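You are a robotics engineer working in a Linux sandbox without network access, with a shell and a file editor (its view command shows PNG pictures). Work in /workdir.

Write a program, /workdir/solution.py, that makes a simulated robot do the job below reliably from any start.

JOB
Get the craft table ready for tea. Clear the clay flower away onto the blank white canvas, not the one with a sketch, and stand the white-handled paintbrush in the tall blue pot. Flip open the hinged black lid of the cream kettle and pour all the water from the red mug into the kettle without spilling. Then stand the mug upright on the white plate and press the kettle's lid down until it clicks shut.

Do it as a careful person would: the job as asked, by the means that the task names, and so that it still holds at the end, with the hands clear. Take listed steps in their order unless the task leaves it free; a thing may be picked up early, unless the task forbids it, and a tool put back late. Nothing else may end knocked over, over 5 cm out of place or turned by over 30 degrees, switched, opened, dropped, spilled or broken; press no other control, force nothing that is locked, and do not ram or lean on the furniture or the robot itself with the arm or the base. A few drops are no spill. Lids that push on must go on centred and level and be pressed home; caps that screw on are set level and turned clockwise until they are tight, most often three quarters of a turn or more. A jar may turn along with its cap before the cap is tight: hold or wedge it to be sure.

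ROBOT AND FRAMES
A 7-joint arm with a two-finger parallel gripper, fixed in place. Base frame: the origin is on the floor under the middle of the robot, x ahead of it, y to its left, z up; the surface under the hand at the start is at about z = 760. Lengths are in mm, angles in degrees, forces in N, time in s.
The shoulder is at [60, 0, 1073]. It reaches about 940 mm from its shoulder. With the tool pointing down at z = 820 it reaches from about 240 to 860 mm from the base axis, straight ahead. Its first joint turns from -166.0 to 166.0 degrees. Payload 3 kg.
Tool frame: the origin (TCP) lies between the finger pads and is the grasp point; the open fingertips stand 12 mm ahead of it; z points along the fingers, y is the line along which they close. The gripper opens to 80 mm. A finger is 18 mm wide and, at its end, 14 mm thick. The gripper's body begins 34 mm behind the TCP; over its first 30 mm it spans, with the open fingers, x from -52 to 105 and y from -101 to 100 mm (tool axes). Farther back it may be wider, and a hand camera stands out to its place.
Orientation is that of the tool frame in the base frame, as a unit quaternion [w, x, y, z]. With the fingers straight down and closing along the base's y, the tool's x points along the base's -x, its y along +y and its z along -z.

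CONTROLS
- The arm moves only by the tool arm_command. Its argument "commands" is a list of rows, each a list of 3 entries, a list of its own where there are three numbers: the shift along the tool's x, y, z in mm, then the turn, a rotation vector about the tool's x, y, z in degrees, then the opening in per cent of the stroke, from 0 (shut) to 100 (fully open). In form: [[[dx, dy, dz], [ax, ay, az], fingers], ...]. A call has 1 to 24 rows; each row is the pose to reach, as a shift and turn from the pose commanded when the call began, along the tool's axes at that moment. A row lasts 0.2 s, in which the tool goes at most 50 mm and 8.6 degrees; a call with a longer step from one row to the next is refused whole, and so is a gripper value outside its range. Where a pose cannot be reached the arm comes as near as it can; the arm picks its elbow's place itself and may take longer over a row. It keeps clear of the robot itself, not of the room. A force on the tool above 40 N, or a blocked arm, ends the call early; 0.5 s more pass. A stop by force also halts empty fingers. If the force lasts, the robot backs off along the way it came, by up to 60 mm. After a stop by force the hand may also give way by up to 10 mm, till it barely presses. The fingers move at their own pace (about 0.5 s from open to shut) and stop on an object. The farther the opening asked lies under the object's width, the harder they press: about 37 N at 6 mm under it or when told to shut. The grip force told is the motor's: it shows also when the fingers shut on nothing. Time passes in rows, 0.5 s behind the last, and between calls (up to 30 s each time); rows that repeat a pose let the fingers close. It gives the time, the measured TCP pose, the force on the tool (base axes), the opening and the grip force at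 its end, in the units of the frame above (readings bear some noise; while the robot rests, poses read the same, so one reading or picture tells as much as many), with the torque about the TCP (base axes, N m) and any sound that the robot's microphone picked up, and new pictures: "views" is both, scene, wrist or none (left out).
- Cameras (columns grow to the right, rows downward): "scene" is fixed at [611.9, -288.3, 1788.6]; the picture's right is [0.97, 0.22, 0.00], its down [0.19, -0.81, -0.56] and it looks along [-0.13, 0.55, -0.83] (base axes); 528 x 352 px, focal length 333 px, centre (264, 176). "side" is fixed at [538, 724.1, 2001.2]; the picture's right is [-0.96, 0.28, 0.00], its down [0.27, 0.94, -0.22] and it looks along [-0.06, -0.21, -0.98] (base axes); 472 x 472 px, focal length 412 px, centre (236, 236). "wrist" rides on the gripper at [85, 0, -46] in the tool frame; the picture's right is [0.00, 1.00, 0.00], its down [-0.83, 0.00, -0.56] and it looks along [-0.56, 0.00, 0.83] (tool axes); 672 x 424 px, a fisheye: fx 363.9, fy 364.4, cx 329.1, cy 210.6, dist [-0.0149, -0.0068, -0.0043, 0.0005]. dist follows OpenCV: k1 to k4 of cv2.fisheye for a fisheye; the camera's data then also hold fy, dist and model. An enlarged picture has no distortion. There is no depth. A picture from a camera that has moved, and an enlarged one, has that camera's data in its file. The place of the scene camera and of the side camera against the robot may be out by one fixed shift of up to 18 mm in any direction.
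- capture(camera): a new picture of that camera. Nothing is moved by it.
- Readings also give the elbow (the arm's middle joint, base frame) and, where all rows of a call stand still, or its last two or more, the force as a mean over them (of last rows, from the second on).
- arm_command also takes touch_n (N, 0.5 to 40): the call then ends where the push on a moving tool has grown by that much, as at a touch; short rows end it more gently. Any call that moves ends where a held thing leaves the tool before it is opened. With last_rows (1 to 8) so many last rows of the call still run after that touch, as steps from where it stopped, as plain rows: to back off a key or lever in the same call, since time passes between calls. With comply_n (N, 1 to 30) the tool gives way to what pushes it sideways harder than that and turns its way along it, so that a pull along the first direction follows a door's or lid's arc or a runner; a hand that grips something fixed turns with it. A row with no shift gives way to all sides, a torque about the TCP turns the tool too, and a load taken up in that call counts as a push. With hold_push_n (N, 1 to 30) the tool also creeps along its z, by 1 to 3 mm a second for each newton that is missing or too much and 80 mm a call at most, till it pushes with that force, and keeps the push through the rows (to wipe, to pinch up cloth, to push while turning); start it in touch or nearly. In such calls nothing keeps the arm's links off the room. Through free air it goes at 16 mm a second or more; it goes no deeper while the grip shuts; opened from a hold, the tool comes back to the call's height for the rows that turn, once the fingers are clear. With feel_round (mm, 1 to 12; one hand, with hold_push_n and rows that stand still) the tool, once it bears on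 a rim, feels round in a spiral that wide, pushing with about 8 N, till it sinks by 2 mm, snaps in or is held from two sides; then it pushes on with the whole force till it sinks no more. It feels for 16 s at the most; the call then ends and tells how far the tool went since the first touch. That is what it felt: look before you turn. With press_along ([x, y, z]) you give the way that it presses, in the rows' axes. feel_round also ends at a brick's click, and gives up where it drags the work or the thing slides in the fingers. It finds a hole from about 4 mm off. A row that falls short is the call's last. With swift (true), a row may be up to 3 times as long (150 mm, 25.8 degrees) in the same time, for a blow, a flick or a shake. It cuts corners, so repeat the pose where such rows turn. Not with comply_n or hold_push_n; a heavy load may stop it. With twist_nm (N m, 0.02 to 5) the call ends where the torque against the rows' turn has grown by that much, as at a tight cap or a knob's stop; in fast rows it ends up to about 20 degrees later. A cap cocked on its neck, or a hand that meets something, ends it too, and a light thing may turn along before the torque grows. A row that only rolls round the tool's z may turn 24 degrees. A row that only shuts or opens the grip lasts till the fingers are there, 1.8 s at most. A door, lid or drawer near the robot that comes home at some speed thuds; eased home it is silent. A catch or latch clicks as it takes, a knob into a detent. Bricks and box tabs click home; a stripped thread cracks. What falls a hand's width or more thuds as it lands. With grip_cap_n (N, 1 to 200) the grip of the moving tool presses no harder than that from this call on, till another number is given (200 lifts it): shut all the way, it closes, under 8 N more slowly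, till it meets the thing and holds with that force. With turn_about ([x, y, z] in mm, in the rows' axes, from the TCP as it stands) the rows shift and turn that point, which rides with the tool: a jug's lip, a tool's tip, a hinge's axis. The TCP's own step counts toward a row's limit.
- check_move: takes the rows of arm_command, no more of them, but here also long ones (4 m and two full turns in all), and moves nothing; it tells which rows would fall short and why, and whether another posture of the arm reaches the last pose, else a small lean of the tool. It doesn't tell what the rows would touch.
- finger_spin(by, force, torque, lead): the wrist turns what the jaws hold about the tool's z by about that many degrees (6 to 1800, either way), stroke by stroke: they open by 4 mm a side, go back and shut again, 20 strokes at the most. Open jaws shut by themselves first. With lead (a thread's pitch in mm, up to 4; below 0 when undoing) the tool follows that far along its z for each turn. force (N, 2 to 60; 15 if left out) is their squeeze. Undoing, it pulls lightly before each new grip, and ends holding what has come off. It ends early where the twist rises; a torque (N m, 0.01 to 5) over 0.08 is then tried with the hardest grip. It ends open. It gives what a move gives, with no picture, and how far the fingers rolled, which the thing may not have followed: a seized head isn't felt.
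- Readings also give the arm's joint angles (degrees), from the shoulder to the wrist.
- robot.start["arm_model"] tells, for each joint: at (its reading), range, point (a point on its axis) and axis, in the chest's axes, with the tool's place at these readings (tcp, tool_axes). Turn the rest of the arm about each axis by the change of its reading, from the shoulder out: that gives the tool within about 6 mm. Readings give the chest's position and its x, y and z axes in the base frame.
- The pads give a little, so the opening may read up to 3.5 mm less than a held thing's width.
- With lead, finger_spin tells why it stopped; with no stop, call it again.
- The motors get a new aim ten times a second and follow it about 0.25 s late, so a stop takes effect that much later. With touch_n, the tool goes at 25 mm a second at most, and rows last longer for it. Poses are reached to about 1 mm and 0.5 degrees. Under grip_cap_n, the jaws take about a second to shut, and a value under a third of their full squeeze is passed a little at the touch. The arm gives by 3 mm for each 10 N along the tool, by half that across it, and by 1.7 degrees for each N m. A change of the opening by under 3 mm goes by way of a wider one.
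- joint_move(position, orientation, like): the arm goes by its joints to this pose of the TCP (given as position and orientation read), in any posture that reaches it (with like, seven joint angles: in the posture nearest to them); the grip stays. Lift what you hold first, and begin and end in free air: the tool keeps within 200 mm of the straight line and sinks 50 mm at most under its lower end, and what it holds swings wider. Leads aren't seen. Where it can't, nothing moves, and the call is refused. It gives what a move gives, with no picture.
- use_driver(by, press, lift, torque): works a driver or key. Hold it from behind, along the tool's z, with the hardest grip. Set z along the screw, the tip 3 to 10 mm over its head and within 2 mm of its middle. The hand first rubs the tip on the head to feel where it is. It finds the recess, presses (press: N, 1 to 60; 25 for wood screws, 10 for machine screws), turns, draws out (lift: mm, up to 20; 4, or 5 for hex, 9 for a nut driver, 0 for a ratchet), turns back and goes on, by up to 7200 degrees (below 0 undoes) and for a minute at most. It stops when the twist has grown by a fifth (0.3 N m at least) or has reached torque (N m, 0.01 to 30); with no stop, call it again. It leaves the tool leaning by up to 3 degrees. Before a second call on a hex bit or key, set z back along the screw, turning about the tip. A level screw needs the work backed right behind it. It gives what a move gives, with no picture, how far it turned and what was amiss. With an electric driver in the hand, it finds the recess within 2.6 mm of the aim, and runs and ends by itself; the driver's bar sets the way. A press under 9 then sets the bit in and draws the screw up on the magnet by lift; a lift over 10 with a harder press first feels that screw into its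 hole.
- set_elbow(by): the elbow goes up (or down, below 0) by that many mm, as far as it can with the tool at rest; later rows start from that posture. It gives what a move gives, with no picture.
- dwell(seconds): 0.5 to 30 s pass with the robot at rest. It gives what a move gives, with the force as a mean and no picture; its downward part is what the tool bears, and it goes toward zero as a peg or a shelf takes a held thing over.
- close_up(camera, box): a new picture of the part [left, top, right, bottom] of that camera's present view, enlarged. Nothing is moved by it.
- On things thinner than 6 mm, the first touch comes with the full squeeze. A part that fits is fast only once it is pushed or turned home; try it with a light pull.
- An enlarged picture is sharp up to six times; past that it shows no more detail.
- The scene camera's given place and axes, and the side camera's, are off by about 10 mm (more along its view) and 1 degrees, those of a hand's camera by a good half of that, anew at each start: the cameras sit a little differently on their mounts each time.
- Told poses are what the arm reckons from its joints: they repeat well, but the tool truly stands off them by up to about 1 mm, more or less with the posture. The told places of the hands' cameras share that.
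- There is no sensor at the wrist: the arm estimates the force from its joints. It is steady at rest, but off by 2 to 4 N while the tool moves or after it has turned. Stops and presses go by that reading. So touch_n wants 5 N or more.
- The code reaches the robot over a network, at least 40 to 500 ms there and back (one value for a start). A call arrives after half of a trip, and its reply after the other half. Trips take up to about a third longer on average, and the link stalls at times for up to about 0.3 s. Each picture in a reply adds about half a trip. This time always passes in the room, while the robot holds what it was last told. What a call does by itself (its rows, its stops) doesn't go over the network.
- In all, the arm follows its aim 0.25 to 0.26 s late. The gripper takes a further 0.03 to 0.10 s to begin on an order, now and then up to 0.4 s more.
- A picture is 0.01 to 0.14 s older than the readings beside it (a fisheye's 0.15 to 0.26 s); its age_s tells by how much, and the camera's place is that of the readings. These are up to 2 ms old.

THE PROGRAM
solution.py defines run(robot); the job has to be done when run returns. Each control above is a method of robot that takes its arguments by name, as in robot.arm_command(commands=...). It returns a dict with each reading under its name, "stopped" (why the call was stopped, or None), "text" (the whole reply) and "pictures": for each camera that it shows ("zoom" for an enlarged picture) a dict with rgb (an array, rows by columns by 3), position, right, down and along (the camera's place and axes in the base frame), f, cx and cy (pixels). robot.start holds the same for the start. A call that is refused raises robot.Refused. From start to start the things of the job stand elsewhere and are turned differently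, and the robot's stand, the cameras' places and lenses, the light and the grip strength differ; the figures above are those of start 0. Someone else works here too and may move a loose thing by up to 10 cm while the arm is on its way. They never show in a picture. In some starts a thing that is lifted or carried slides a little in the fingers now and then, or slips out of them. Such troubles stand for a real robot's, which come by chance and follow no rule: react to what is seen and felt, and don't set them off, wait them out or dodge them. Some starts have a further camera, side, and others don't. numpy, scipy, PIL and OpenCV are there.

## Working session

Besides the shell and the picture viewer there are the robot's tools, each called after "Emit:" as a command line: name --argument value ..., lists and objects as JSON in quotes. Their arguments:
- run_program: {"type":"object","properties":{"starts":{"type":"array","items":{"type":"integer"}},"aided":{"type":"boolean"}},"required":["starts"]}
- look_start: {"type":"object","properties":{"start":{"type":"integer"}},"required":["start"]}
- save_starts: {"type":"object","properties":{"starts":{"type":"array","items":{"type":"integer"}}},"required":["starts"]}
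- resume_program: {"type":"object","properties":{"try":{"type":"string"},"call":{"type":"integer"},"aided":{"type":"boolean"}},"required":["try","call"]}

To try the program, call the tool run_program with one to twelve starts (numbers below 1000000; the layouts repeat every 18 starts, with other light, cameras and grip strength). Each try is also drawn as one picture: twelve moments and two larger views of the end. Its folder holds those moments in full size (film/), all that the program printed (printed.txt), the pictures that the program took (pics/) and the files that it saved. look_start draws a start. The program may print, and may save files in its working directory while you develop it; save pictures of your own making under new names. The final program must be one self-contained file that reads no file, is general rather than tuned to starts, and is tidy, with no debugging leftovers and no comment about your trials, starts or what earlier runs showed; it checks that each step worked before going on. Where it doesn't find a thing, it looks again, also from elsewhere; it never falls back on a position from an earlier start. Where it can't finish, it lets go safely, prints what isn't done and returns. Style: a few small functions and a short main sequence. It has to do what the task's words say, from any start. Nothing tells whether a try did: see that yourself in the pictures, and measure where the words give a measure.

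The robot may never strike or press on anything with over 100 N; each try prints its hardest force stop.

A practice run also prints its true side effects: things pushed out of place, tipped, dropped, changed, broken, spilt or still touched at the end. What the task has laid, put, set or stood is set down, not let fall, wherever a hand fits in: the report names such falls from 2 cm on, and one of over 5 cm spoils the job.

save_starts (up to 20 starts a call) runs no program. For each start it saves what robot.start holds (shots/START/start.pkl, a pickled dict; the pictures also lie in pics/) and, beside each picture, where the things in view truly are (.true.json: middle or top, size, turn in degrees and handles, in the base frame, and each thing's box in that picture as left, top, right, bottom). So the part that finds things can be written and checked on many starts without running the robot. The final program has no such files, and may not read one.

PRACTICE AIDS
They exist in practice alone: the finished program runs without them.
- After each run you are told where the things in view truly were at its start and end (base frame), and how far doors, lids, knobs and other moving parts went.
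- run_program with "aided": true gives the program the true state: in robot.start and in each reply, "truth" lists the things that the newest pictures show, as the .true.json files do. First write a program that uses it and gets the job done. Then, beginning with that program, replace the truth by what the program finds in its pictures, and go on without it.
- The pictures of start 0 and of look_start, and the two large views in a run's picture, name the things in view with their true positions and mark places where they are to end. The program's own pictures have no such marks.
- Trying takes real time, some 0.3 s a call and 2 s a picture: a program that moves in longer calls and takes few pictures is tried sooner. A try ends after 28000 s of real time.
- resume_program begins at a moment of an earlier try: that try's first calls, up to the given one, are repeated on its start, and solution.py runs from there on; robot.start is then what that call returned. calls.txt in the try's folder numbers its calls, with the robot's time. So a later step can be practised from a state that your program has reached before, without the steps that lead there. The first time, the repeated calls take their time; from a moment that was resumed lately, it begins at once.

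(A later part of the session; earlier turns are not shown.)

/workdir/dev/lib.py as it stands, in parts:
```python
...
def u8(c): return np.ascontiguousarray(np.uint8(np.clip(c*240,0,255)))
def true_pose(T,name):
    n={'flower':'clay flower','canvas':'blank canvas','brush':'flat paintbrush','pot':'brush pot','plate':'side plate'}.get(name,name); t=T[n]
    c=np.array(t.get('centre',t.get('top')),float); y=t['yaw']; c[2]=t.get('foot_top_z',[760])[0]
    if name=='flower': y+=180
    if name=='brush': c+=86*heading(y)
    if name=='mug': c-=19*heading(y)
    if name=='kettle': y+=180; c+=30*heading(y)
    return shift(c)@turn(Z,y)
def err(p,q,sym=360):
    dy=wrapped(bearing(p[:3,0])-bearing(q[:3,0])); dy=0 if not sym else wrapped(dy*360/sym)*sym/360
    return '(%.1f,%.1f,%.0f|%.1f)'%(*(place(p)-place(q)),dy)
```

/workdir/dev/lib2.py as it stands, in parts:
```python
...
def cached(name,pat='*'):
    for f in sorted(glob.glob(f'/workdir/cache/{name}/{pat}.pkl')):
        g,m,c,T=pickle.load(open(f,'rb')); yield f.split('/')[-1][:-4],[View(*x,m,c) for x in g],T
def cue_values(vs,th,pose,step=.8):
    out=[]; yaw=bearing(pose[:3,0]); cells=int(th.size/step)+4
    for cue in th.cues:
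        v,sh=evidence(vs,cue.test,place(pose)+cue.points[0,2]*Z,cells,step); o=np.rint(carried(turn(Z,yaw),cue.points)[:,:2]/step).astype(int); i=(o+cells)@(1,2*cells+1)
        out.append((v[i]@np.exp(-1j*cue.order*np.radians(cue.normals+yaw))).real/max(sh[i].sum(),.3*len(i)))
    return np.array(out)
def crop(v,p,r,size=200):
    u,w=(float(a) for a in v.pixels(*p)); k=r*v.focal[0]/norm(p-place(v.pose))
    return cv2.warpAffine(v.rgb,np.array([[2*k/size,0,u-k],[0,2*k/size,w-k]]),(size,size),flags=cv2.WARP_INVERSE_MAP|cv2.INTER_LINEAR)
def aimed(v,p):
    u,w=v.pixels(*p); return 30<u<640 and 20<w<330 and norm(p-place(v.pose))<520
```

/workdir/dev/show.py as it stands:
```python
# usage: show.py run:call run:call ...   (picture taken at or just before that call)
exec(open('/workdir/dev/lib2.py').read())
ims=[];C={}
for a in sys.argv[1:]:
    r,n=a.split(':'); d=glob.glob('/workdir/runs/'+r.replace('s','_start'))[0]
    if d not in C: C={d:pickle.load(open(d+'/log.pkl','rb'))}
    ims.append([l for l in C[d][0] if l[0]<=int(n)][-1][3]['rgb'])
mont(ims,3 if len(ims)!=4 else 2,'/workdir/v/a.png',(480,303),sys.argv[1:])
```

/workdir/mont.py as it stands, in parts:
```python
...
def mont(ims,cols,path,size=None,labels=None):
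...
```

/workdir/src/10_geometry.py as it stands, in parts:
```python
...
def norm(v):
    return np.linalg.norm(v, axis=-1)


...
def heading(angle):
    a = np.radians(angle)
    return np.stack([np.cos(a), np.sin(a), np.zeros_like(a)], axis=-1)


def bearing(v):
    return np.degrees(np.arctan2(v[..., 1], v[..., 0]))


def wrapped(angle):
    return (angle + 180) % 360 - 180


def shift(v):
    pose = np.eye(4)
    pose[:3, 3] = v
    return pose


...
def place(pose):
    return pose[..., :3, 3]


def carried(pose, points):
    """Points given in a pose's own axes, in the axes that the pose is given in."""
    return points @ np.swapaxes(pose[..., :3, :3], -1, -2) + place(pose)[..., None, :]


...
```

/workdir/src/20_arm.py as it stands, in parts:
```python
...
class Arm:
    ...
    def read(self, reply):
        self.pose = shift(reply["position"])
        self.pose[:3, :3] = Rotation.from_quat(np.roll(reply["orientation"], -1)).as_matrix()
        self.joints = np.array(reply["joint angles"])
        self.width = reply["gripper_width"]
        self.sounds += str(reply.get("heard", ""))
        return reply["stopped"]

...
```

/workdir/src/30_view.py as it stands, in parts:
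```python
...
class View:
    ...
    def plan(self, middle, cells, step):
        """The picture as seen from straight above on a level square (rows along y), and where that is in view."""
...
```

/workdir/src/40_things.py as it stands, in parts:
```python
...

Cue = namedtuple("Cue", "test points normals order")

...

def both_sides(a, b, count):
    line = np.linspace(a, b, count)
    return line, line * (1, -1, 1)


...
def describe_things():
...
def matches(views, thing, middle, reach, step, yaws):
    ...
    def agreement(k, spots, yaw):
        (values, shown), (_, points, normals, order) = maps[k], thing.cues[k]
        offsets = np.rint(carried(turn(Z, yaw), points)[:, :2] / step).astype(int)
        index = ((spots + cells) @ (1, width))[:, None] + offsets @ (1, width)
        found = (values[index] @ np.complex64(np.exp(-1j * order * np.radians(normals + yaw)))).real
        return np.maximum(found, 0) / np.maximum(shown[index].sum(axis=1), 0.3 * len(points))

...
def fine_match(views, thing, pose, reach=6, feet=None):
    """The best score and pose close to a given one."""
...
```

View /workdir/start0/pics/000_scene.png

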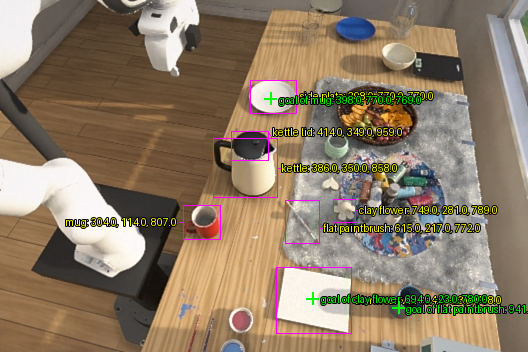

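```bash
cd /workdir && cat runs/010_start5/notes.txt | cut -c1-200; ls runs/010_start5; tail -5 runs/010_start5/calls.txt
```

```text
[45 48s] mount [-0.56, 1.96, 7.87, -0.15, -0.16, 0.63]
[45 48s] stock 16s flower err(2.0,-1.0,0|0.0) canvas err(0.0,-1.0,0|-0.4) brush err(0.6,0.1,0|0.6) pot at(971,33,760|0) kettle err(-0.3,-1.2,0|0.5) mug err(-2.9,-1.3,0|2.0) plate err(0.0,1.0,0|0.0)
[46 65s] plan canvas look_round n 273 0.2s pref 0.1 effort 0.0 miss 0.0 gap 99 twist 0 lean -20 [ 705.   -6. 1073.]
[60 79s] match canvas 4 0.888 err(0.0,-0.2,0|0.2)
[60 79s] pencil 0.0000
[60 79s] plan flower look_round n 273 0.3s pref 0.2 effort 0.0 miss 0.0 gap 99 twist 0 lean -10 [ 674.  320. 1085.]
[74 95s] match flower 4 0.394 err(2.8,-0.5,0|0.0)
[75 98s] plan flower approach n 198 0.3s pref 4.0 effort 5.6 miss 0.0 gap 10 twist -10 lean 10 [705. 333. 786.]
[80 105s] match flower 1 0.336 err(2.8,0.3,0|1.3)
[83 112s]    arm {'touch_n': 6} z 785.8 w 80.0 F [0.7, -1.9, -1.5] stopped in row 14: touch 
[85 114s]    arm {'grip_cap_n': 25} z 786.8 w 73.4 F [-1.7, -0.6, -2.3]  
[86 116s]    INHAND flower [ 6.1 -0.7 -4. ] tilt 0 z 839.0 w 73.2
[87 117s] plan canvas approach n 48 0.2s pref 0.0 effort 0.0 miss 0.0 gap 55 twist 15 lean 10 [672.  -4. 792.]
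[90 123s] match canvas 1 0.895 err(0.0,-0.2,0|0.2)
[92 130s]    arm {'touch_n': 6} z 791.8 w 73.2 F [0.2, -0.2, -0.5] stopped in row 16: touch 
[95 135s] plan flower look_round n 273 0.3s pref 0.1 effort 0.0 miss 0.0 gap 99 twist 0 lean -20 [ 690.   -4. 1073.]
[109 150s] match flower 4 0.108 err(10.6,-2.7,0|-19.2)
[109 150s] match flower 4 0.056 err(-75.4,201.3,-17|171.3)
[109 150s] match flower 4 0.034 err(-31.8,153.3,-17|-96.8)
[109 150s] ===== clear_flower True
[110 151s] plan pot look_round n 273 0.4s pref 0.0 effort 0.0 miss 0.0 gap 99 twist 0 lean 20 [ 759.   26. 1131.]
[124 166s] match pot 4 0.612 err(1.6,-0.2,0|0.0)
[124 166s] plan brush look_round n 273 0.2s pref 0.1 effort 0.0 miss 0.0 gap 99 twist 0 lean -20 [ 574.  206. 1073.]
[138 182s] match brush 4 0.587 err(0.4,-0.6,0|0.3)
[139 186s] plan brush approach n 36 0.0s pref 0.0 effort 0.0 miss 0.0 gap 27 twist 41 lean -30 [568. 225. 783.]
[144 192s] match brush 1 0.594 err(0.4,0.2,0|0.3)
[147 199s]    arm {'touch_n': 6} z 783.3 w 32.0 F [-0.1, 0.2, 0.8] stopped in row 13: touch 
[149 201s]    arm {'grip_cap_n': 200} z 784.4 w 6.0 F [1.2, 1.7, 0.5]  
[150 202s]    INHAND brush [16.6  0.2 23.6] tilt 1 z 818.0 w 6.0
[151 204s] plan pot approach n 171 0.5s pref 0.4 effort 3.2 miss 0.4 gap 17 twist -44 lean 60 [897.  91. 928.]
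[156 214s] match pot 1 0.351 err(1.6,-0.2,0|0.0)
[158 223s]    arm {'touch_n': 6} z 883.2 w 6.0 F [-0.4, 1.9, 0.8] stopped in row 24: touch 
[159 224s]    TRUTH flat paintbrush [968.0, 35.0, 857.0] 11.0 -> [988.0, 32.0, 845.0] -7.0 tilt 66 
[160 227s] plan pot look_round n 273 0.4s pref 0.0 effort 0.0 miss 0.0 gap 99 twist 0 lean 20 [ 757.   26. 1131.]
[174 245s] match pot 4 0.559 err(1.2,-0.2,0|0.0)
[174 245s] ===== stand_brush True
[175 247s] plan kettle look_round n 273 0.1s pref 0.1 effort 0.0 miss 0.0 gap 99 twist 19 lean -20 [ 352.  447. 1222.]
[190 263s] match kettle 4 0.167 err(3.3,1.2,0|0.4)
[190 263s] lid 0
[191 265s] plan kettle approach n 36 0.1s pref 0.0 effort 0.0 miss 0.0 gap 33 twist -46 lean 30 [ 244.  403. 1099.]
[196 270s] match kettle 1 0.186 err(2.5,1.2,0|0.4)
[199 280s]    arm {'grip_cap_n': 18} z 984.5 w 23.2 F [1.7, -1.3, -1.6]  
[200 283s]    TRUTH kettle lid [343.0, 424.0, 959.0] None -> [330.0, 421.0, 996.0] None tilt None 39.8
[201 286s]    TRUTH kettle lid [330.0, 421.0, 996.0] None -> [294.0, 413.0, 1016.0] None tilt None 81.4
[203 290s] plan kettle look_round n 273 0.1s pref 0.1 effort 0.0 miss 0.0 gap 99 twist 19 lean -20 [ 356.  449. 1222.]
[217 304s] match kettle 4 0.121 err(-3.5,-0.8,0|-0.1)
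[217 304s] lid 82
[217 304s] ===== open_lid True
[218 306s] plan mug look_round n 273 0.1s pref 0.1 effort 0.0 miss 0.0 gap 99 twist 0 lean -20 [ 420.   89. 1120.]
[232 319s] match mug 4 0.096 err(1.1,-2.1,0|-1.7)
[233 321s] plan mug approach n 96 0.1s pref 0.9 effort 0.2 miss 0.0 gap 22 twist 75 lean 22 [435.  80. 848.]
[238 329s] match mug 1 0.302 err(-0.5,1.9,0|-7.3)
[242 337s]    arm {'grip_cap_n': 200} z 844.4 w 5.2 F [-1.4, 1.2, 2.5]  
[243 338s]    INHAND mug [17.3 52.2 34.5] tilt 2 z 857.0 w 5.2
[244 340s] plan kettle look_round n 13 0.1s pref 6.4 effort 0.0 miss 0.0 gap 34 twist 88 lean 22 [ 273.  257. 1189.]
[258 359s] match kettle 4 0.057 err(0.9,2.8,0|-0.5)
[258 359s] lid 82
[258 359s] plan kettle pour_water n 144 0.7s pref 4.2 effort 0.0 miss 0.0 gap 28 twist 80 lean -96 [ 380.  446. 1120.]
[269 394s] ===== pour_water True
[269 394s] plan plate look_round n 13 0.2s pref 5.4 effort 0.0 miss 0.0 gap 34 twist 4 lean 22 [  71.  618. 1135.]
[284 412s] match plate 4 0.658 err(0.4,-1.0,0|0.0)
[284 412s] plan plate approach n 48 0.3s pref 1.5 effort 24.9 miss 0.1 gap -1 twist 44 lean 22 [347. 777. 850.]
[289 422s] match plate 1 0.601 err(-1.2,1.4,0|0.0)
[291 429s]    arm {'touch_n': 6} z 851.5 w 5.0 F [1.9, -0.5, -1.3] stopped in row 16: touch 
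[294 434s] plan mug look_round n 273 0.2s pref 1.2 effort 0.0 miss 0.0 gap 99 twist 0 lean 0 [ 289.  703. 1113.]
[308 450s] match mug 4 0.117 err(-0.1,0.5,-6|-1.6)
[308 450s] ===== stand_mug True
[309 452s] plan kettle look_round n 273 0.1s pref 0.1 effort 0.0 miss 0.0 gap 99 twist 19 lean -20 [ 353.  451. 1222.]
[323 466s] match kettle 4 0.118 err(-0.7,2.0,0|1.3)
[323 466s] lid 82
[324 468s] plan kettle approach n 36 0.1s pref 0.0 effort 0.0 miss 0.0 gap 37 twist -37 lean 1 [ 355.  429. 1058.]
[329 473s] match kettle 1 0.108 err(-3.1,-0.4,0|0.4)
[332 483s]    arm {'grip_cap_n': 18} z 1039.3 w 23.0 F [1.4, 1.3, 0.9]  
[333 488s]    TRUTH kettle lid [294.0, 413.0, 1016.0] None -> [342.0, 424.0, 961.0] None tilt None 2.5
[334 490s]    arm {'grip_cap_n': 200} z 986.9 w 48.0 F [1.2, 1.3, 1.1]  click
[336 492s]    arm {'grip_cap_n': 200} z 1057.4 w 0.0 F [-0.1, -0.9, -1.7]  
[336 492s] plan kettle approach n 36 0.0s pref 0.1 effort 0.0 miss 0.0 gap 99 twist -50 lean 0 [358. 430. 997.]
[341 497s] match kettle 1 0.178 err(1.7,-0.4,0|-0.1)
[343 504s]    arm {'touch_n': 15} z 998.7 w 0.0 F [2.2, 1.3, 0.9] stopped in row 21: touch 
[345 508s] ===== shut_lid True
calls.txt
film
film.png
log.pkl
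notes.txt
pics
printed.txt
solution.py
341 497.4 s capture
342 499.4 s arm_command
343 504.3 s arm_command
344 505.6 s arm_command
345 507.8 s arm_command
```

```bash
cd /workdir && export OMP_NUM_THREADS=1 OPENBLAS_NUM_THREADS=1 && cat > dev/t15.py <<'E'
exec(open('/workdir/dev/lib2.py').read())
ims=[];lab=[];seen={}
for i,vs,T in cached('kettle'):
    q=true_pose(T,'kettle'); p=place(q)+200*Z
    if not aimed(vs[0],p) or T['kettle'].get('tilt',0)>10: continue
    lid=T['kettle lid'].get('now')
    key=(i.split('_')[0],len(vs),float(lid)>40,round(wrapped(bearing(place(vs[0].pose)-p)-bearing(q[:3,0]))/25))
    print(i,len(vs),lid,end='; ')
    if key in seen or float(lid)<40: continue
    seen[key]=1
    im=vs[0].rgb.copy(); 
    ims.append(crop(vs[0],p+20*Z,130,200)); lab.append(i)
print(len(ims)); mont(ims[:32],8,'/workdir/v/a.png',(180,180),lab)
E
python dev/t15.py
```

```text
009s0_293 4 -0.0; 009s0_299 1 -0.0; 009s0_320 4 82.0; 009s0_361 4 82.0; 009s0_375 4 82.0; 009s0_440 4 81.9; 009s0_446 1 81.9; 009s0_458 1 -0.0; 010s10_190 4 -0.0; 010s10_196 1 -0.0; 010s10_217 4 81.8; 010s11_217 4 -0.0; 010s11_223 1 -0.0; 010s11_244 4 81.9; 010s11_258 4 81.9; 010s11_346 4 81.9; 010s11_405 4 81.9; 010s11_493 4 81.9; 010s11_552 4 81.9; 010s11_640 4 81.9; 010s16_189 4 -0.0; 010s16_195 1 -0.0; 010s16_216 4 81.7; 010s16_230 4 81.7; 010s16_316 4 81.7; 010s16_374 4 81.7; 010s16_460 4 81.7; 010s16_474 4 81.7; 010s16_515 4 81.7; 010s16_529 4 81.7; 010s16_558 4 81.7; 010s16_624 4 81.8; 010s16_638 4 81.8; 010s16_652 4 81.8; 010s16_658 1 81.8; 010s16_670 1 -0.0; 010s17_188 4 -0.0; 010s17_194 1 -0.0; 010s17_215 4 82.0; 010s17_256 4 82.0; 010s17_270 4 82.0; 010s17_335 4 81.9; 010s17_341 1 81.9; 010s17_353 1 -0.0; 010s1_189 4 -0.0; 010s1_195 1 -0.0; 010s1_216 4 81.8; 010s1_257 4 81.8; 010s1_271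 4 81.8; 010s1_285 4 81.8; 010s1_350 4 81.8; 010s1_356 1 81.8; 010s1_368 1 -0.0; 010s2_216 4 -0.0; 010s2_222 1 -0.0; 010s2_243 4 81.8; 010s2_257 4 81.8; 010s2_299 4 81.8; 010s2_313 4 81.8; 010s2_327 4 81.8; 010s3_216 4 -0.0; 010s3_222 1 -0.0; 010s3_243 4 -0.0; 010s3_258 4 -0.0; 010s3_264 1 -0.0; 010s3_285 4 -0.0; 010s3_300 4 -0.0; 010s3_306 1 -0.0; 010s3_327 4 81.9; 010s4_216 4 -0.0; 010s4_222 1 -0.0; 010s4_243 4 81.8; 010s4_286 4 81.8; 010s4_300 4 81.8; 010s4_314 4 81.8; 010s4_328 4 81.8; 010s5_190 4 -0.0; 010s5_196 1 -0.0; 010s5_217 4 81.8; 010s5_258 4 81.8; 010s5_323 4 81.8; 010s5_329 1 81.8; 010s5_341 1 -0.0; 010s6_216 4 -0.0; 010s6_222 1 -0.0; 010s6_243 4 81.7; 010s6_284 4 81.7; 010s6_298 4 81.7; 010s6_312 4 81.7; 010s7_263 4 -0.0; 010s7_269 1 -0.0; 010s7_290 4 81.8; 010s7_304 4 81.8; 010s7_391 4 81.8; 010s7_419 4 81.8; 010s7_461 4 81.8; 010s7_527 4 81.8; 010s7_541 4 81.8; 010s7_569 4 81.8; 010s7_575 1 81.8; 010s7_587 1 -0.0; 010s8_215 4 -0.0; 010s8_221 1 -0.0; 010s8_242 4 81.9; 010s8_283 4 81.9; 010s8_307 4 81.8; 010s8_321 4 81.8; 34
```

View /workdir/v/a.png

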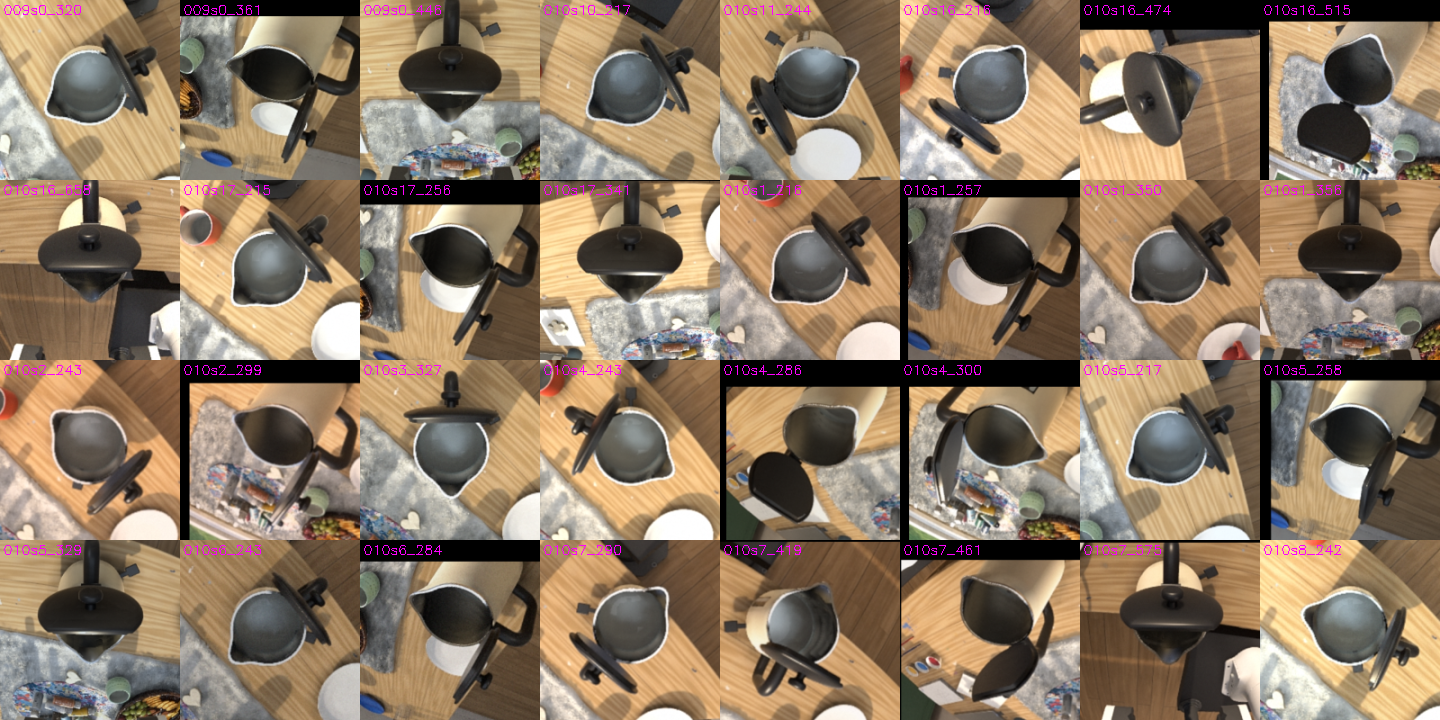

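```bash
cd /workdir && grep -A40 "stand_brush True" runs/010_start3/notes.txt | cut -c1-170; python dev/show.py 010s3:216 010s3:222 010s3:243 010s3:264 010s3:306 010s3:327
```

```text
[201 280s] ===== stand_brush True
[202 282s] plan kettle look_round n 273 0.1s pref 0.2 effort 0.0 miss 0.0 gap 99 twist 0 lean -20 [ 440.  429. 1222.]
[216 296s] match kettle 4 0.177 err(1.4,3.4,0|0.5)
[216 296s] lid 0
[217 298s] plan kettle approach n 36 0.1s pref 0.0 effort 0.0 miss 0.0 gap 33 twist 0 lean 30 [ 350.  340. 1099.]
[222 303s] match kettle 1 0.329 err(-0.2,3.4,0|1.0)
[225 312s]    arm {'grip_cap_n': 18} z 984.0 w 23.0 F [2.7, -0.2, -0.6]  
[226 316s]    TRUTH kettle lid [423.0, 410.0, 959.0] None -> [412.0, 401.0, 997.0] None tilt None 40.8
[227 319s]    TRUTH kettle lid [412.0, 401.0, 997.0] None -> [383.0, 375.0, 1013.0] None tilt None 63.4
[227 319s]    TRUTH kettle [402.0, 391.0, 858.0] -134.0 -> [396.0, 386.0, 861.0] -134.0 tilt 5 
[228 321s]    TRUTH kettle lid [383.0, 375.0, 1013.0] None -> [423.0, 409.0, 959.0] None tilt None -0.0
[228 321s]    TRUTH kettle [396.0, 386.0, 861.0] -134.0 -> [402.0, 390.0, 858.0] -135.0 tilt 0 
[228 321s]    arm {'grip_cap_n': 200} z 1041.9 w 48.0 F [0.5, 0.2, 2.3]  click
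[229 322s] plan kettle look_round n 273 0.1s pref 0.2 effort 0.0 miss 0.0 gap 99 twist 0 lean -20 [ 444.  432. 1222.]
[243 337s] match kettle 4 0.200 err(2.0,3.0,0|-0.5)
[243 337s] lid 0
[243 337s] SETBACK the lid did not stay open
[244 339s] plan kettle look_round n 273 0.1s pref 0.2 effort 0.0 miss 0.0 gap 99 twist 0 lean -20 [ 443.  432. 1222.]
[258 351s] match kettle 4 0.181 err(2.0,3.0,0|-0.0)
[258 351s] lid 0
[259 354s] plan kettle approach n 36 0.1s pref 0.0 effort 0.0 miss 0.0 gap 33 twist 1 lean 30 [ 350.  339. 1099.]
[264 359s] match kettle 1 0.278 err(1.2,3.0,0|-0.0)
[267 368s]    arm {'grip_cap_n': 18} z 983.8 w 23.0 F [1.9, -1.7, 0.5]  
[268 371s]    TRUTH kettle lid [423.0, 410.0, 959.0] None -> [412.0, 401.0, 997.0] None tilt None 40.2
[269 374s]    TRUTH kettle lid [412.0, 401.0, 997.0] None -> [384.0, 374.0, 1013.0] None tilt None 64.9
[269 374s]    TRUTH kettle [402.0, 391.0, 858.0] -134.0 -> [396.0, 386.0, 861.0] -134.0 tilt 4 
[270 376s]    TRUTH kettle lid [384.0, 374.0, 1013.0] None -> [423.0, 409.0, 959.0] None tilt None -0.0
[270 376s]    TRUTH kettle [396.0, 386.0, 861.0] -134.0 -> [403.0, 390.0, 858.0] -135.0 tilt 0 
[270 376s]    arm {'grip_cap_n': 200} z 1041.9 w 48.0 F [-0.9, 0.6, 1.7]  click
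[271 378s] plan kettle look_round n 273 0.1s pref 0.2 effort 0.0 miss 0.0 gap 99 twist 0 lean -20 [ 443.  432. 1222.]
[285 392s] match kettle 4 0.188 err(1.0,3.0,0|-0.2)
[285 392s] lid 0
[285 392s] SETBACK the lid did not stay open
[286 395s] plan kettle look_round n 273 0.1s pref 0.2 effort 0.0 miss 0.0 gap 99 twist 0 lean -20 [ 443.  432. 1222.]
[300 407s] match kettle 4 0.183 err(1.0,3.0,0|-0.2)
[300 407s] lid 0
[301 409s] plan kettle approach n 36 0.1s pref 0.0 effort 0.0 miss 0.0 gap 33 twist 1 lean 30 [ 350.  339. 1099.]
[306 414s] match kettle 1 0.272 err(0.2,3.0,0|0.3)
[309 423s]    arm {'grip_cap_n': 18} z 984.1 w 23.0 F [4.4, -3.3, 0.5]  
[310 426s]    TRUTH kettle lid [423.0, 410.0, 959.0] None -> [413.0, 402.0, 996.0] None tilt None 39.6
[311 429s]    TRUTH kettle lid [413.0, 402.0, 996.0] None -> [387.0, 376.0, 1016.0] None tilt None 79.8
```

View /workdir/v/a.png

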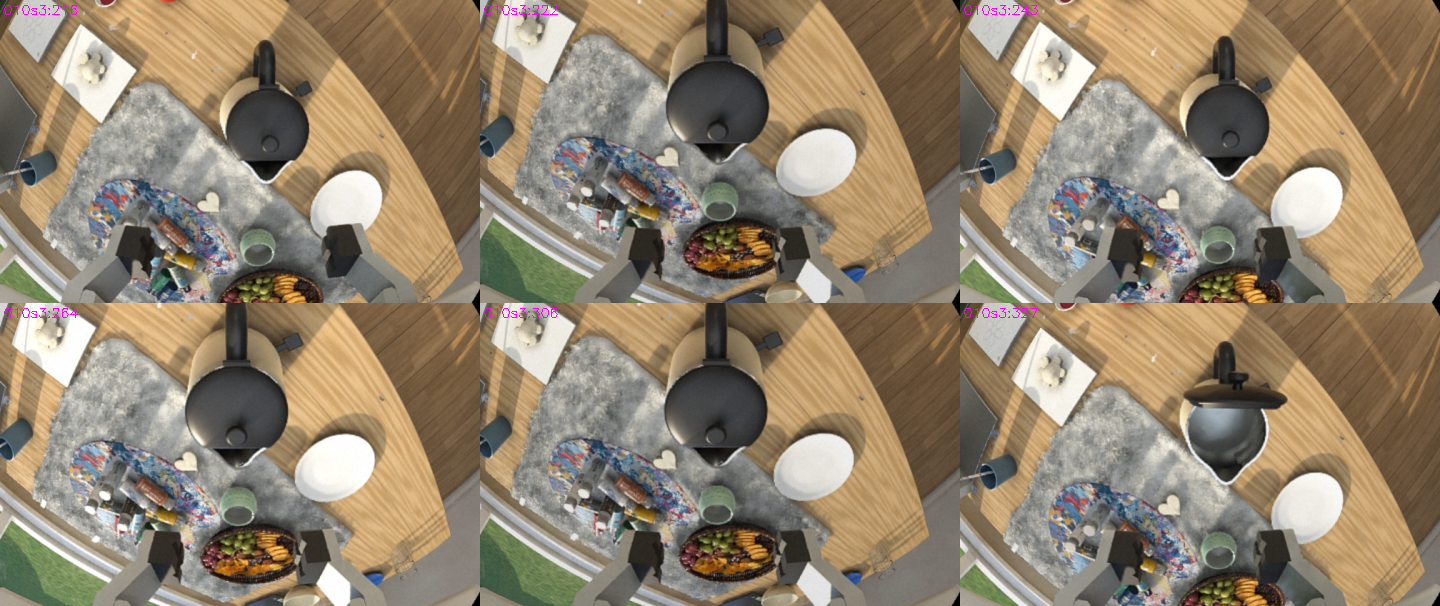

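```bash
cd /workdir && for d in runs/010_start*; do echo $d $(grep -E "INHAND" $d/notes.txt | sed -E 's/ +/ /g; s/INHAND //; s/\[([0-9]+) [0-9]+s\]/|\1/; s/\.[0-9]//g; s/tilt /t/; s/ z / z/; s/ w [0-9]+//' | cut -c1-60); done; grep -h "TRUTH kettle \[" runs/010*/notes.txt | cut -c1-120 | head; grep -i "finger_force\|grip force" -r runs/00[3-5]*/notes.txt | head -3
```

```text
runs/010_start1 |86 flower [ 6 -1 -3] t1 z837 |150 brush [19 0 25] t0 z818 |242 mug [29 41 28] t2 z859 |290 mug [24. 41 31. ] t66 z1116 |291 mug [18 40 34. ] t77 z1129 |317 mug [20 42 36] t18 z836
runs/010_start10 |86 flower [ 6 -1 -3] t2 z837 |150 brush [27 0 9] t0 z824 |243 mug [ 29 -40 28. ] t2 z859
runs/010_start11 |113 flower [ 5 -1 -3] t0 z836 |177 brush [20 0 20] t0 z820
runs/010_start16 |85 flower [ 6 -1. -5] t0 z840 |150 brush [ 6 0 14] t1 z821 |500 mug [24 49. 29] t2 z859 |568 mug [23 48 32] t89 z1134
runs/010_start17 |85 flower [ 5 -1 -4] t1 z843 |149 brush [23 -0 21] t1 z820 |241 mug [28 40 27] t2 z860
runs/010_start2 |113 flower [ 6 -2 -4] t0 z838 |177 brush [22 -0 19] t0 z821 |283 mug [29 40 28. ] t2 z859
runs/010_start3 |113 flower [ 3 -1 -3] t0 z843 |177 brush [11 0 9] t0 z824
runs/010_start4 |113 flower [ 2. 0 -3] t1 z843 |115 flower [ 6 -1 -2] t0 z1002 |177 brush [16 -0 23] t1 z819 |269 mug [16. 52 33] t2 z859 |298 mug [13 52 36] t6 z1158
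runs/010_start5 |86 flower [ 6 -0 -4. ] t0 z839 |150 brush [16 0 23] t1 z818 |243 mug [17 52 34] t2 z857
runs/010_start6 |113 flower [ 5 -0 -4] t0 z838 |177 brush [17 -0 24] t1 z818 |269 mug [ 8 51 37] t3 z857 |296 mug [ 5 52 40] t7 z1158
runs/010_start7 |114 flower [ 6 -1 -4. ] t1 z837 |178 brush [ 7 -1 37] t24 z802 |179 brush [-14 -5. 73] t0 z772 |223 brush [16 0 23] t0 z819 |445 mug [13 53 35] t2 z858 |450 mug [13 52 38] t3 z1145
runs/010_start8 |113 flower [ 6. -0. -4] t1 z839 |176 brush [12 1 8] t1 z822 |268 mug [29 41 28] t2 z859 |290 mug [19 45 28] t101 z1127 |291 mug [24 42. 31] t86 z1136
[161 291s]    TRUTH kettle [296.0, 203.0, 858.0] 142.0 -> [249.0, 266.0, 862.0] 161.0 tilt 42 
[162 296s]    TRUTH kettle [249.0, 266.0, 862.0] 161.0 -> [315.0, 222.0, 858.0] 154.0 tilt 0 
[199 296s]    TRUTH kettle [527.0, -14.0, 858.0] 129.0 -> [522.0, -9.0, 861.0] 128.0 tilt 4 
[200 298s]    TRUTH kettle [522.0, -9.0, 861.0] 128.0 -> [527.0, -14.0, 858.0] 128.0 tilt 0 
[227 319s]    TRUTH kettle [402.0, 391.0, 858.0] -134.0 -> [396.0, 386.0, 861.0] -134.0 tilt 5 
[228 321s]    TRUTH kettle [396.0, 386.0, 861.0] -134.0 -> [402.0, 390.0, 858.0] -135.0 tilt 0 
[269 374s]    TRUTH kettle [402.0, 391.0, 858.0] -134.0 -> [396.0, 386.0, 861.0] -134.0 tilt 4 
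[270 376s]    TRUTH kettle [396.0, 386.0, 861.0] -134.0 -> [403.0, 390.0, 858.0] -135.0 tilt 0 
```

```bash
cd /workdir && export OMP_NUM_THREADS=1 OPENBLAS_NUM_THREADS=1 && python dev/show.py 010s1:257 010s1:316 010s5:289 010s1:156 010s3:183 010s1:90
```

```text
(no output)
```

View /workdir/v/a.png

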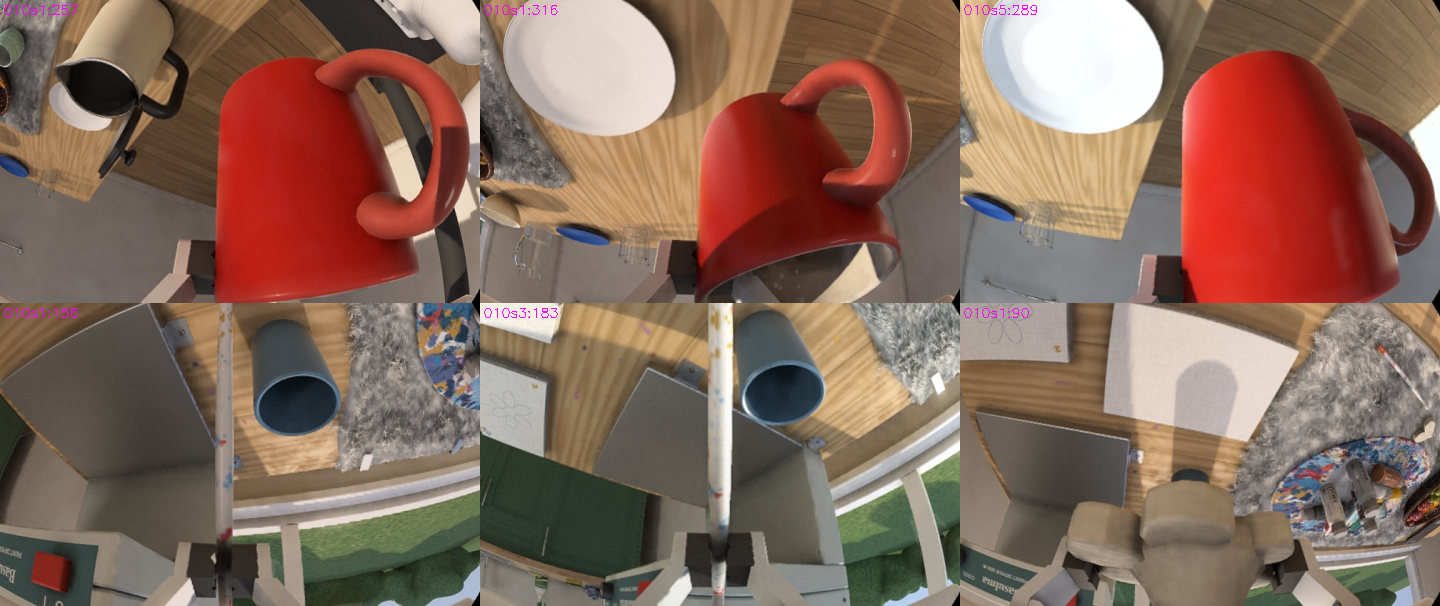

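```bash
cd /workdir && export OMP_NUM_THREADS=1 OPENBLAS_NUM_THREADS=1 && cat > dev/t16.py <<'E'
exec(open('/workdir/dev/lib2.py').read())
th=describe_things()[0]; ims=[];lab=[]
for i,vs,T in cached('flower'):
    q=true_pose(T,'flower'); p=place(q)
    if len(vs)<4 or not aimed(vs[0],p): continue
    on=norm((p-place(true_pose(T,'canvas')))[:2])<60
    s,m=fine_match(vs,th,q,feet=th.feet)
    print(i,on,'foot %.0f'%(p[2]-760),'%.3f'%s,err(m,q),cue_values(vs,th,m))
    if on:
        c,_=vs[0].plan(place(m)+14*Z,100,.6); im=u8(c)
        for a in carried(m,th.cues[1].points)-place(m): cv2.circle(im,(int(100+a[0]/.6),int(100+a[1]/.6)),1,(255,0,0),-1)
        ims.append(im); lab.append(i)
mont(ims,7,'/workdir/v/a.png',(200,200),lab)
E
python dev/t16.py
```

```text
009s0_108 True foot 17 0.207 (1.6,0.0,0|0.0) [0.76 0.33 0.81]
009s0_213 True foot 17 0.216 (1.6,-0.8,0|0.0) [0.75 0.35 0.82]
009s0_73 False foot 12 0.486 (2.4,-1.6,0|0.0) [0.86 0.62 0.92]
010s10_109 True foot 17 0.249 (3.2,0.8,-5|0.0) [0.91 0.27 1.  ]
010s10_74 False foot 12 0.411 (2.4,0.8,0|0.0) [0.84 0.63 0.78]
010s11_101 False foot 12 0.478 (0.8,-0.8,0|0.0) [0.88 0.63 0.86]
010s11_136 True foot 17 0.278 (4.0,-0.8,-5|1.3) [0.92 0.32 0.96]
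010s16_109 True foot 17 0.243 (1.6,0.8,-5|-1.3) [0.85 0.36 0.8 ]
010s16_73 False foot 12 0.422 (1.6,0.0,0|0.0) [0.83 0.64 0.79]
010s17_108 True foot 17 0.190 (0.8,-2.4,0|-4.0) [0.82 0.3  0.77]
010s17_74 False foot 12 0.439 (-0.8,-0.8,5|0.0) [0.85 0.63 0.82]
010s1_109 True foot 17 0.397 (0.8,-1.6,0|-1.3) [0.95 0.42 1.  ]
010s1_74 False foot 12 0.564 (0.0,-1.6,0|0.0) [0.94 0.62 0.97]
010s2_101 False foot 12 0.566 (1.6,-0.8,0|0.0) [0.92 0.68 0.91]
010s2_136 True foot 17 0.222 (2.4,0.8,-5|0.0) [0.86 0.29 0.89]
010s3_102 False foot 12 0.559 (1.6,0.8,0|0.0) [0.92 0.65 0.94]
010s3_136 True foot 17 0.276 (1.6,2.4,0|1.3) [0.93 0.3  1.  ]
010s4_102 False foot 12 0.539 (0.8,-1.6,5|0.0) [0.89 0.68 0.9 ]
010s4_136 True foot 17 0.227 (2.4,0.0,0|0.0) [0.86 0.27 1.  ]
010s5_109 True foot 17 0.195 (3.2,0.0,0|0.0) [0.86 0.23 0.98]
010s5_74 False foot 12 0.400 (0.8,-0.8,5|0.0) [0.83 0.65 0.74]
010s6_101 False foot 12 0.509 (2.4,-0.8,0|0.0) [0.9  0.63 0.89]
010s6_136 True foot 17 0.341 (1.6,-0.8,0|0.0) [0.95 0.36 1.  ]
010s7_102 False foot 12 0.496 (0.8,-0.8,0|0.0) [0.84 0.67 0.87]
010s7_137 True foot 17 0.228 (2.4,0.0,-5|0.0) [0.87 0.27 0.98]
010s8_101 False foot 12 0.308 (2.4,-0.8,0|0.0) [0.73 0.63 0.66]
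010s8_136 True foot 17 0.131 (2.4,-0.8,0|1.3) [0.73 0.26 0.68]
```

View /workdir/v/a.png

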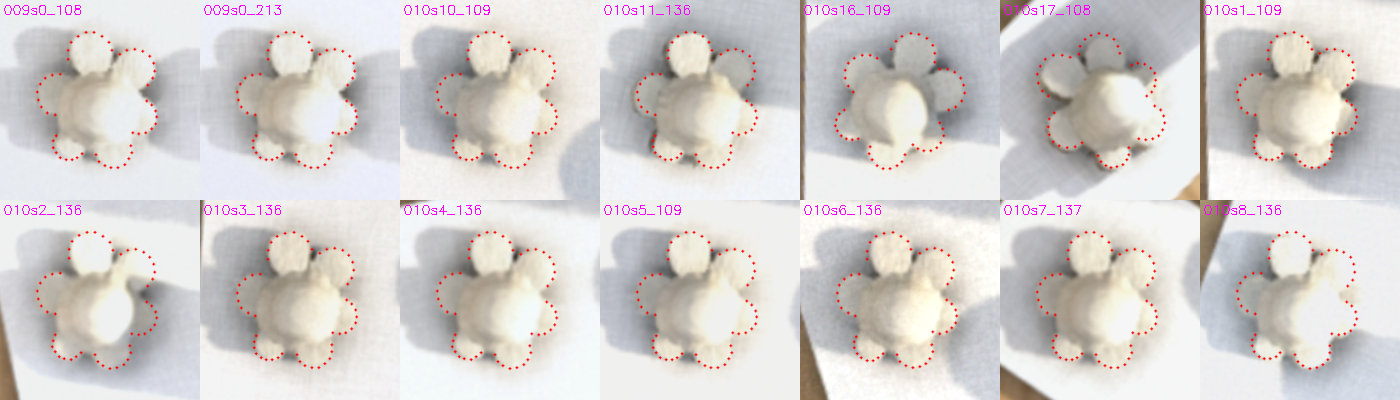

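```bash
cd /workdir && export OMP_NUM_THREADS=1 OPENBLAS_NUM_THREADS=1 && python - <<'E'
import re
s=open('src/40_things.py').read()
s=s.replace('Cue = namedtuple("Cue", "test points normals order")','Cue = namedtuple("Cue", "test points normals order least", defaults=[0])')
s=s.replace('''def both_sides(a, b, count):''','''def optional(cue):
    """A cue that may be hidden."""
    return cue._replace(least=0.4)


def both_sides(a, b, count):''')
s=s.replace('''(values, shown), (_, points, normals, order) = maps''','''(values, shown), (_, points, normals, order, least) = maps''')
s=s.replace('''        return np.maximum(found, 0) / np.maximum(''','''        return least + (1 - least) * np.maximum(found, 0) / np.maximum(''')
open('src/40_things.py','w').write(s)
E
cat > dev/t17.py <<'E'
exec(open('/workdir/dev/lib2.py').read())
th=describe_things()[4]; rng=np.random.default_rng(0); seen={}
th.cues[2]=optional(th.cues[2]); th.cues[3]=optional(th.cues[3])
for i,vs,T in cached('kettle'):
    q=true_pose(T,'kettle'); p=place(q)+200*Z
    if not aimed(vs[0],p) or T['kettle'].get('tilt',0)>10: continue
    lid=float(T['kettle lid'].get('now')); az=wrapped(bearing(place(vs[0].pose)-p)-bearing(q[:3,0]))
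    key=(i.split('_')[0],len(vs),lid>40,round(az/25))
    if key in seen: continue
    seen[key]=1
    s,m=fine_match(vs,th,q,reach=12)
    off=[fine_match(vs[:1],th,shift(rng.uniform(22,90)*heading(rng.uniform(0,360)))@q,reach=12)[0] for _ in range(8)]
    print(i,len(vs),'lid %.0f az %.0f'%(lid,az),'%.3f one %.3f off %.3f'%(s,fine_match(vs[:1],th,q,reach=12)[0],max(off)),err(m,q),cue_values(vs,th,m))
E
python dev/t17.py | sort -k4,4n -k2,2n | sed 's/ 0\./ ./g; s/\[0\./[./'
```

```text
009s0_299 1 lid -0 az -180 .314 one .314 off .037 (2.4,-0.8,0|0.0) [.66 1.   1.   .94 .49]
009s0_458 1 lid -0 az 179 .324 one .324 off .070 (2.4,-0.8,0|0.0) [.64 1.   1.   .82 .57]
010s10_196 1 lid -0 az 1 .191 one .191 off .004 (0.8,1.6,0|1.4) [.52 1.   .83 .39 .64]
010s11_223 1 lid -0 az -1 .174 one .174 off .007 (0.0,-2.4,0|0.9) [.4  1.   .69 .51 .75]
010s16_195 1 lid -0 az 177 .242 one .242 off .020 (-0.8,0.8,0|-0.5) [.55 1.   1.   .87 .48]
010s17_194 1 lid -0 az 178 .214 one .214 off .015 (2.4,-2.4,0|0.0) [.52 1.   1.   .85 .45]
010s1_195 1 lid -0 az 179 .213 one .213 off .005 (1.6,-1.6,0|-0.5) [.56 1.   1.   .9  .4 ]
010s2_222 1 lid -0 az -1 .171 one .171 off .003 (0.0,-1.6,0|-0.5) [.56 1.   .79 .42 .53]
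010s3_222 1 lid -0 az 180 .374 one .374 off .010 (0.0,3.2,0|0.9) [.66 1.   1.   .86 .62]
010s4_222 1 lid -0 az 178 .249 one .249 off .041 (0.8,0.0,0|-0.5) [.53 1.   .97 .8  .54]
010s5_196 1 lid -0 az 179 .203 one .203 off .029 (1.6,0.8,0|0.5) [.49 1.   1.   .83 .47]
010s6_222 1 lid -0 az -178 .325 one .325 off .023 (2.4,-0.8,0|-0.5) [.66 1.   1.   .93 .51]
010s7_269 1 lid -0 az -178 .170 one .170 off .011 (-1.6,0.0,0|0.0) [.56 1.   1.   .82 .34]
010s7_587 1 lid -0 az 174 .276 one .276 off .006 (-2.4,1.6,0|-0.9) [.58 1.   1.   .85 .53]
010s8_221 1 lid -0 az -1 .171 one .171 off .027 (0.0,0.0,0|-0.5) [.46 1.   .72 .68 .55]
009s0_293 4 lid -0 az -122 .226 one .214 off .031 (2.4,-0.8,0|0.0) [.61 1.   .98 .64 .48]
010s10_190 4 lid -0 az -117 .199 one .213 off .032 (3.2,0.0,0|0.0) [.44 1.   .93 .53 .66]
010s11_217 4 lid -0 az 62 .184 one .192 off .038 (-2.4,-0.8,0|0.5) [.51 1.   .83 .56 .55]
010s16_189 4 lid -0 az 33 .195 one .235 off .031 (-1.6,0.0,0|-0.5) [.56 1.   .83 .62 .5 ]
010s17_188 4 lid -0 az -120 .183 one .227 off .057 (3.2,-2.4,0|0.0) [.39 1.   .99 .66 .59]
010s1_189 4 lid -0 az -136 .231 one .228 off .012 (1.6,-1.6,0|0.0) [.62 1.   .98 .62 .49]
010s2_216 4 lid -0 az -48 .225 one .283 off .041 (-0.8,-3.2,0|0.0) [.55 1.   .8  .55 .64]
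010s3_216 4 lid -0 az 178 .203 one .218 off .010 (0.8,3.2,0|0.5) [.47 1.   .97 .71 .53]
010s4_216 4 lid -0 az 128 .206 one .212 off .025 (-0.8,1.6,0|-0.5) [.52 1.   .86 .48 .63]
010s5_190 4 lid -0 az -125 .218 one .221 off .044 (3.2,0.8,0|0.0) [.47 1.   .98 .68 .58]
010s6_216 4 lid -0 az -123 .255 one .241 off .041 (3.2,-0.8,0|0.0) [.6  1.   .96 .66 .54]
010s7_263 4 lid -0 az 52 .280 one .310 off .007 (-2.4,-1.6,0|0.0) [.61 1.   .84 .71 .62]
010s8_215 4 lid -0 az -75 .217 one .244 off .009 (2.4,-2.4,0|0.0) [.53 1.   .82 .66 .58]
009s0_446 1 lid 82 az 180 .112 one .112 off .018 (-2.4,-0.8,0|-0.5) [.21 .93 1.   .74 .68]
010s16_658 1 lid 82 az 177 .077 one .077 off .003 (6.4,0.8,0|-0.9) [.17 1.   1.   .73 .55]
010s17_341 1 lid 82 az 178 .120 one .120 off .012 (-0.8,1.6,0|0.0) [.25 .98 1.   .68 .61]
010s1_356 1 lid 82 az 179 .114 one .114 off .011 (-3.2,-0.8,0|0.0) [.24 .79 .98 .88 .65]
010s5_329 1 lid 82 az 179 .110 one .110 off .028 (-2.4,-0.8,0|-0.5) [.21 .93 1.   .79 .64]
010s7_575 1 lid 82 az -177 .097 one .097 off .004 (-4.0,0.0,0|0.5) [.2  .96 1.   .88 .54]
009s0_320 4 lid 82 az -118 .161 one .171 off .019 (-3.2,-0.8,0|-0.5) [.36 1.   .84 .52 .7 ]
009s0_361 4 lid 82 az -96 .131 one .166 off .014 (0.8,0.8,0|2.3) [.46 .93 .89 .35 .54]
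010s10_217 4 lid 82 az -116 .159 one .164 off .024 (0.8,2.4,0|0.9) [.36 1.   .9  .43 .72]
010s11_244 4 lid 82 az 59 .101 one .100 off .029 (-1.6,-0.8,0|-3.2) [.5  1.   .83 .03 .54]
010s16_216 4 lid 82 az 29 .093 one .126 off .032 (-1.6,-0.8,0|-0.5) [ .48  1.    .85 -0.09  .53]
010s16_474 4 lid 82 az 170 .095 one .111 off .013 (4.8,0.0,0|-0.9) [.22 1.   .95 .58 .59]
010s16_515 4 lid 82 az -8 .080 one .114 off .015 (0.8,0.8,0|-1.8) [.26 .99 1.   .11 .67]
010s17_215 4 lid 82 az -136 .159 one .190 off .017 (-0.8,1.6,0|0.5) [.35 1.   .89 .41 .74]
010s17_256 4 lid 82 az -92 .126 one .154 off .035 (4.0,-4.0,0|1.4) [.38 .99 .98 .26 .62]
010s1_216 4 lid 82 az -134 .172 one .198 off .025 (-0.8,1.6,0|1.4) [.35 1.   .91 .58 .69]
010s1_257 4 lid 82 az -92 .117 one .132 off .022 (-3.2,-1.6,0|0.9) [.39 .98 .81 .18 .67]
010s1_350 4 lid 82 az -138 .169 one .201 off .004 (-4.0,-0.8,0|0.5) [.37 1.   .84 .5  .73]
010s2_243 4 lid 82 az -43 .105 one .124 off .040 (0.0,-3.2,0|0.5) [.44 1.   .88 .05 .6 ]
010s2_299 4 lid 82 az -89 .109 one .137 off .011 (2.4,0.8,0|3.2) [.45 .95 .8  .25 .53]
010s3_327 4 lid 82 az 176 .187 one .218 off .021 (-2.4,2.4,0|1.4) [.38 .99 .89 .58 .71]
010s4_243 4 lid 82 az 122 .171 one .200 off .054 (0.8,-4.0,0|-0.5) [.41 .99 .78 .41 .75]
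010s4_286 4 lid 82 az 17 .095 one .125 off .042 (0.8,0.8,0|2.7) [.44 .91 1.   .02 .57]
010s4_300 4 lid 82 az 77 .109 one .140 off .011 (1.6,0.8,0|-1.8) [.45 .86 .81 .22 .59]
010s5_217 4 lid 82 az -120 .178 one .213 off .003 (-3.2,-0.8,0|-0.5) [.37 1.   .88 .49 .75]
010s5_258 4 lid 82 az -105 .124 one .149 off .003 (0.8,3.2,0|-0.5) [.38 .91 .88 .28 .68]
010s6_243 4 lid 82 az -114 .169 one .180 off .012 (3.2,-0.8,0|0.0) [.45 1.   .94 .53 .54]
010s6_284 4 lid 82 az -90 .105 one .145 off .023 (3.2,-1.6,0|0.0) [.48 .89 .88 .18 .52]
010s7_290 4 lid 82 az 48 .113 one .117 off .052 (-3.2,-1.6,0|-0.5) [ .52  1.    .76 -0.03  .64]
010s7_419 4 lid 82 az 112 .204 one .152 off .072 (-3.2,-1.6,0|0.9) [.48 1.   .88 .51 .65]
010s7_461 4 lid 82 az -59 .146 one .151 off .007 (-4.0,-0.8,0|0.5) [.48 .96 .97 .12 .68]
010s8_242 4 lid 82 az -73 .126 one .142 off .006 (3.2,0.8,0|1.4) [.39 1.   .81 .25 .67]
010s8_283 4 lid 82 az -50 .089 one .100 off .019 (-3.2,0.0,0|0.5) [.37 .81 .91 .14 .66]
010s8_307 4 lid 82 az -91 .106 one .129 off .012 (-0.8,3.2,0|0.9) [.36 .84 .74 .2  .8 ]
```

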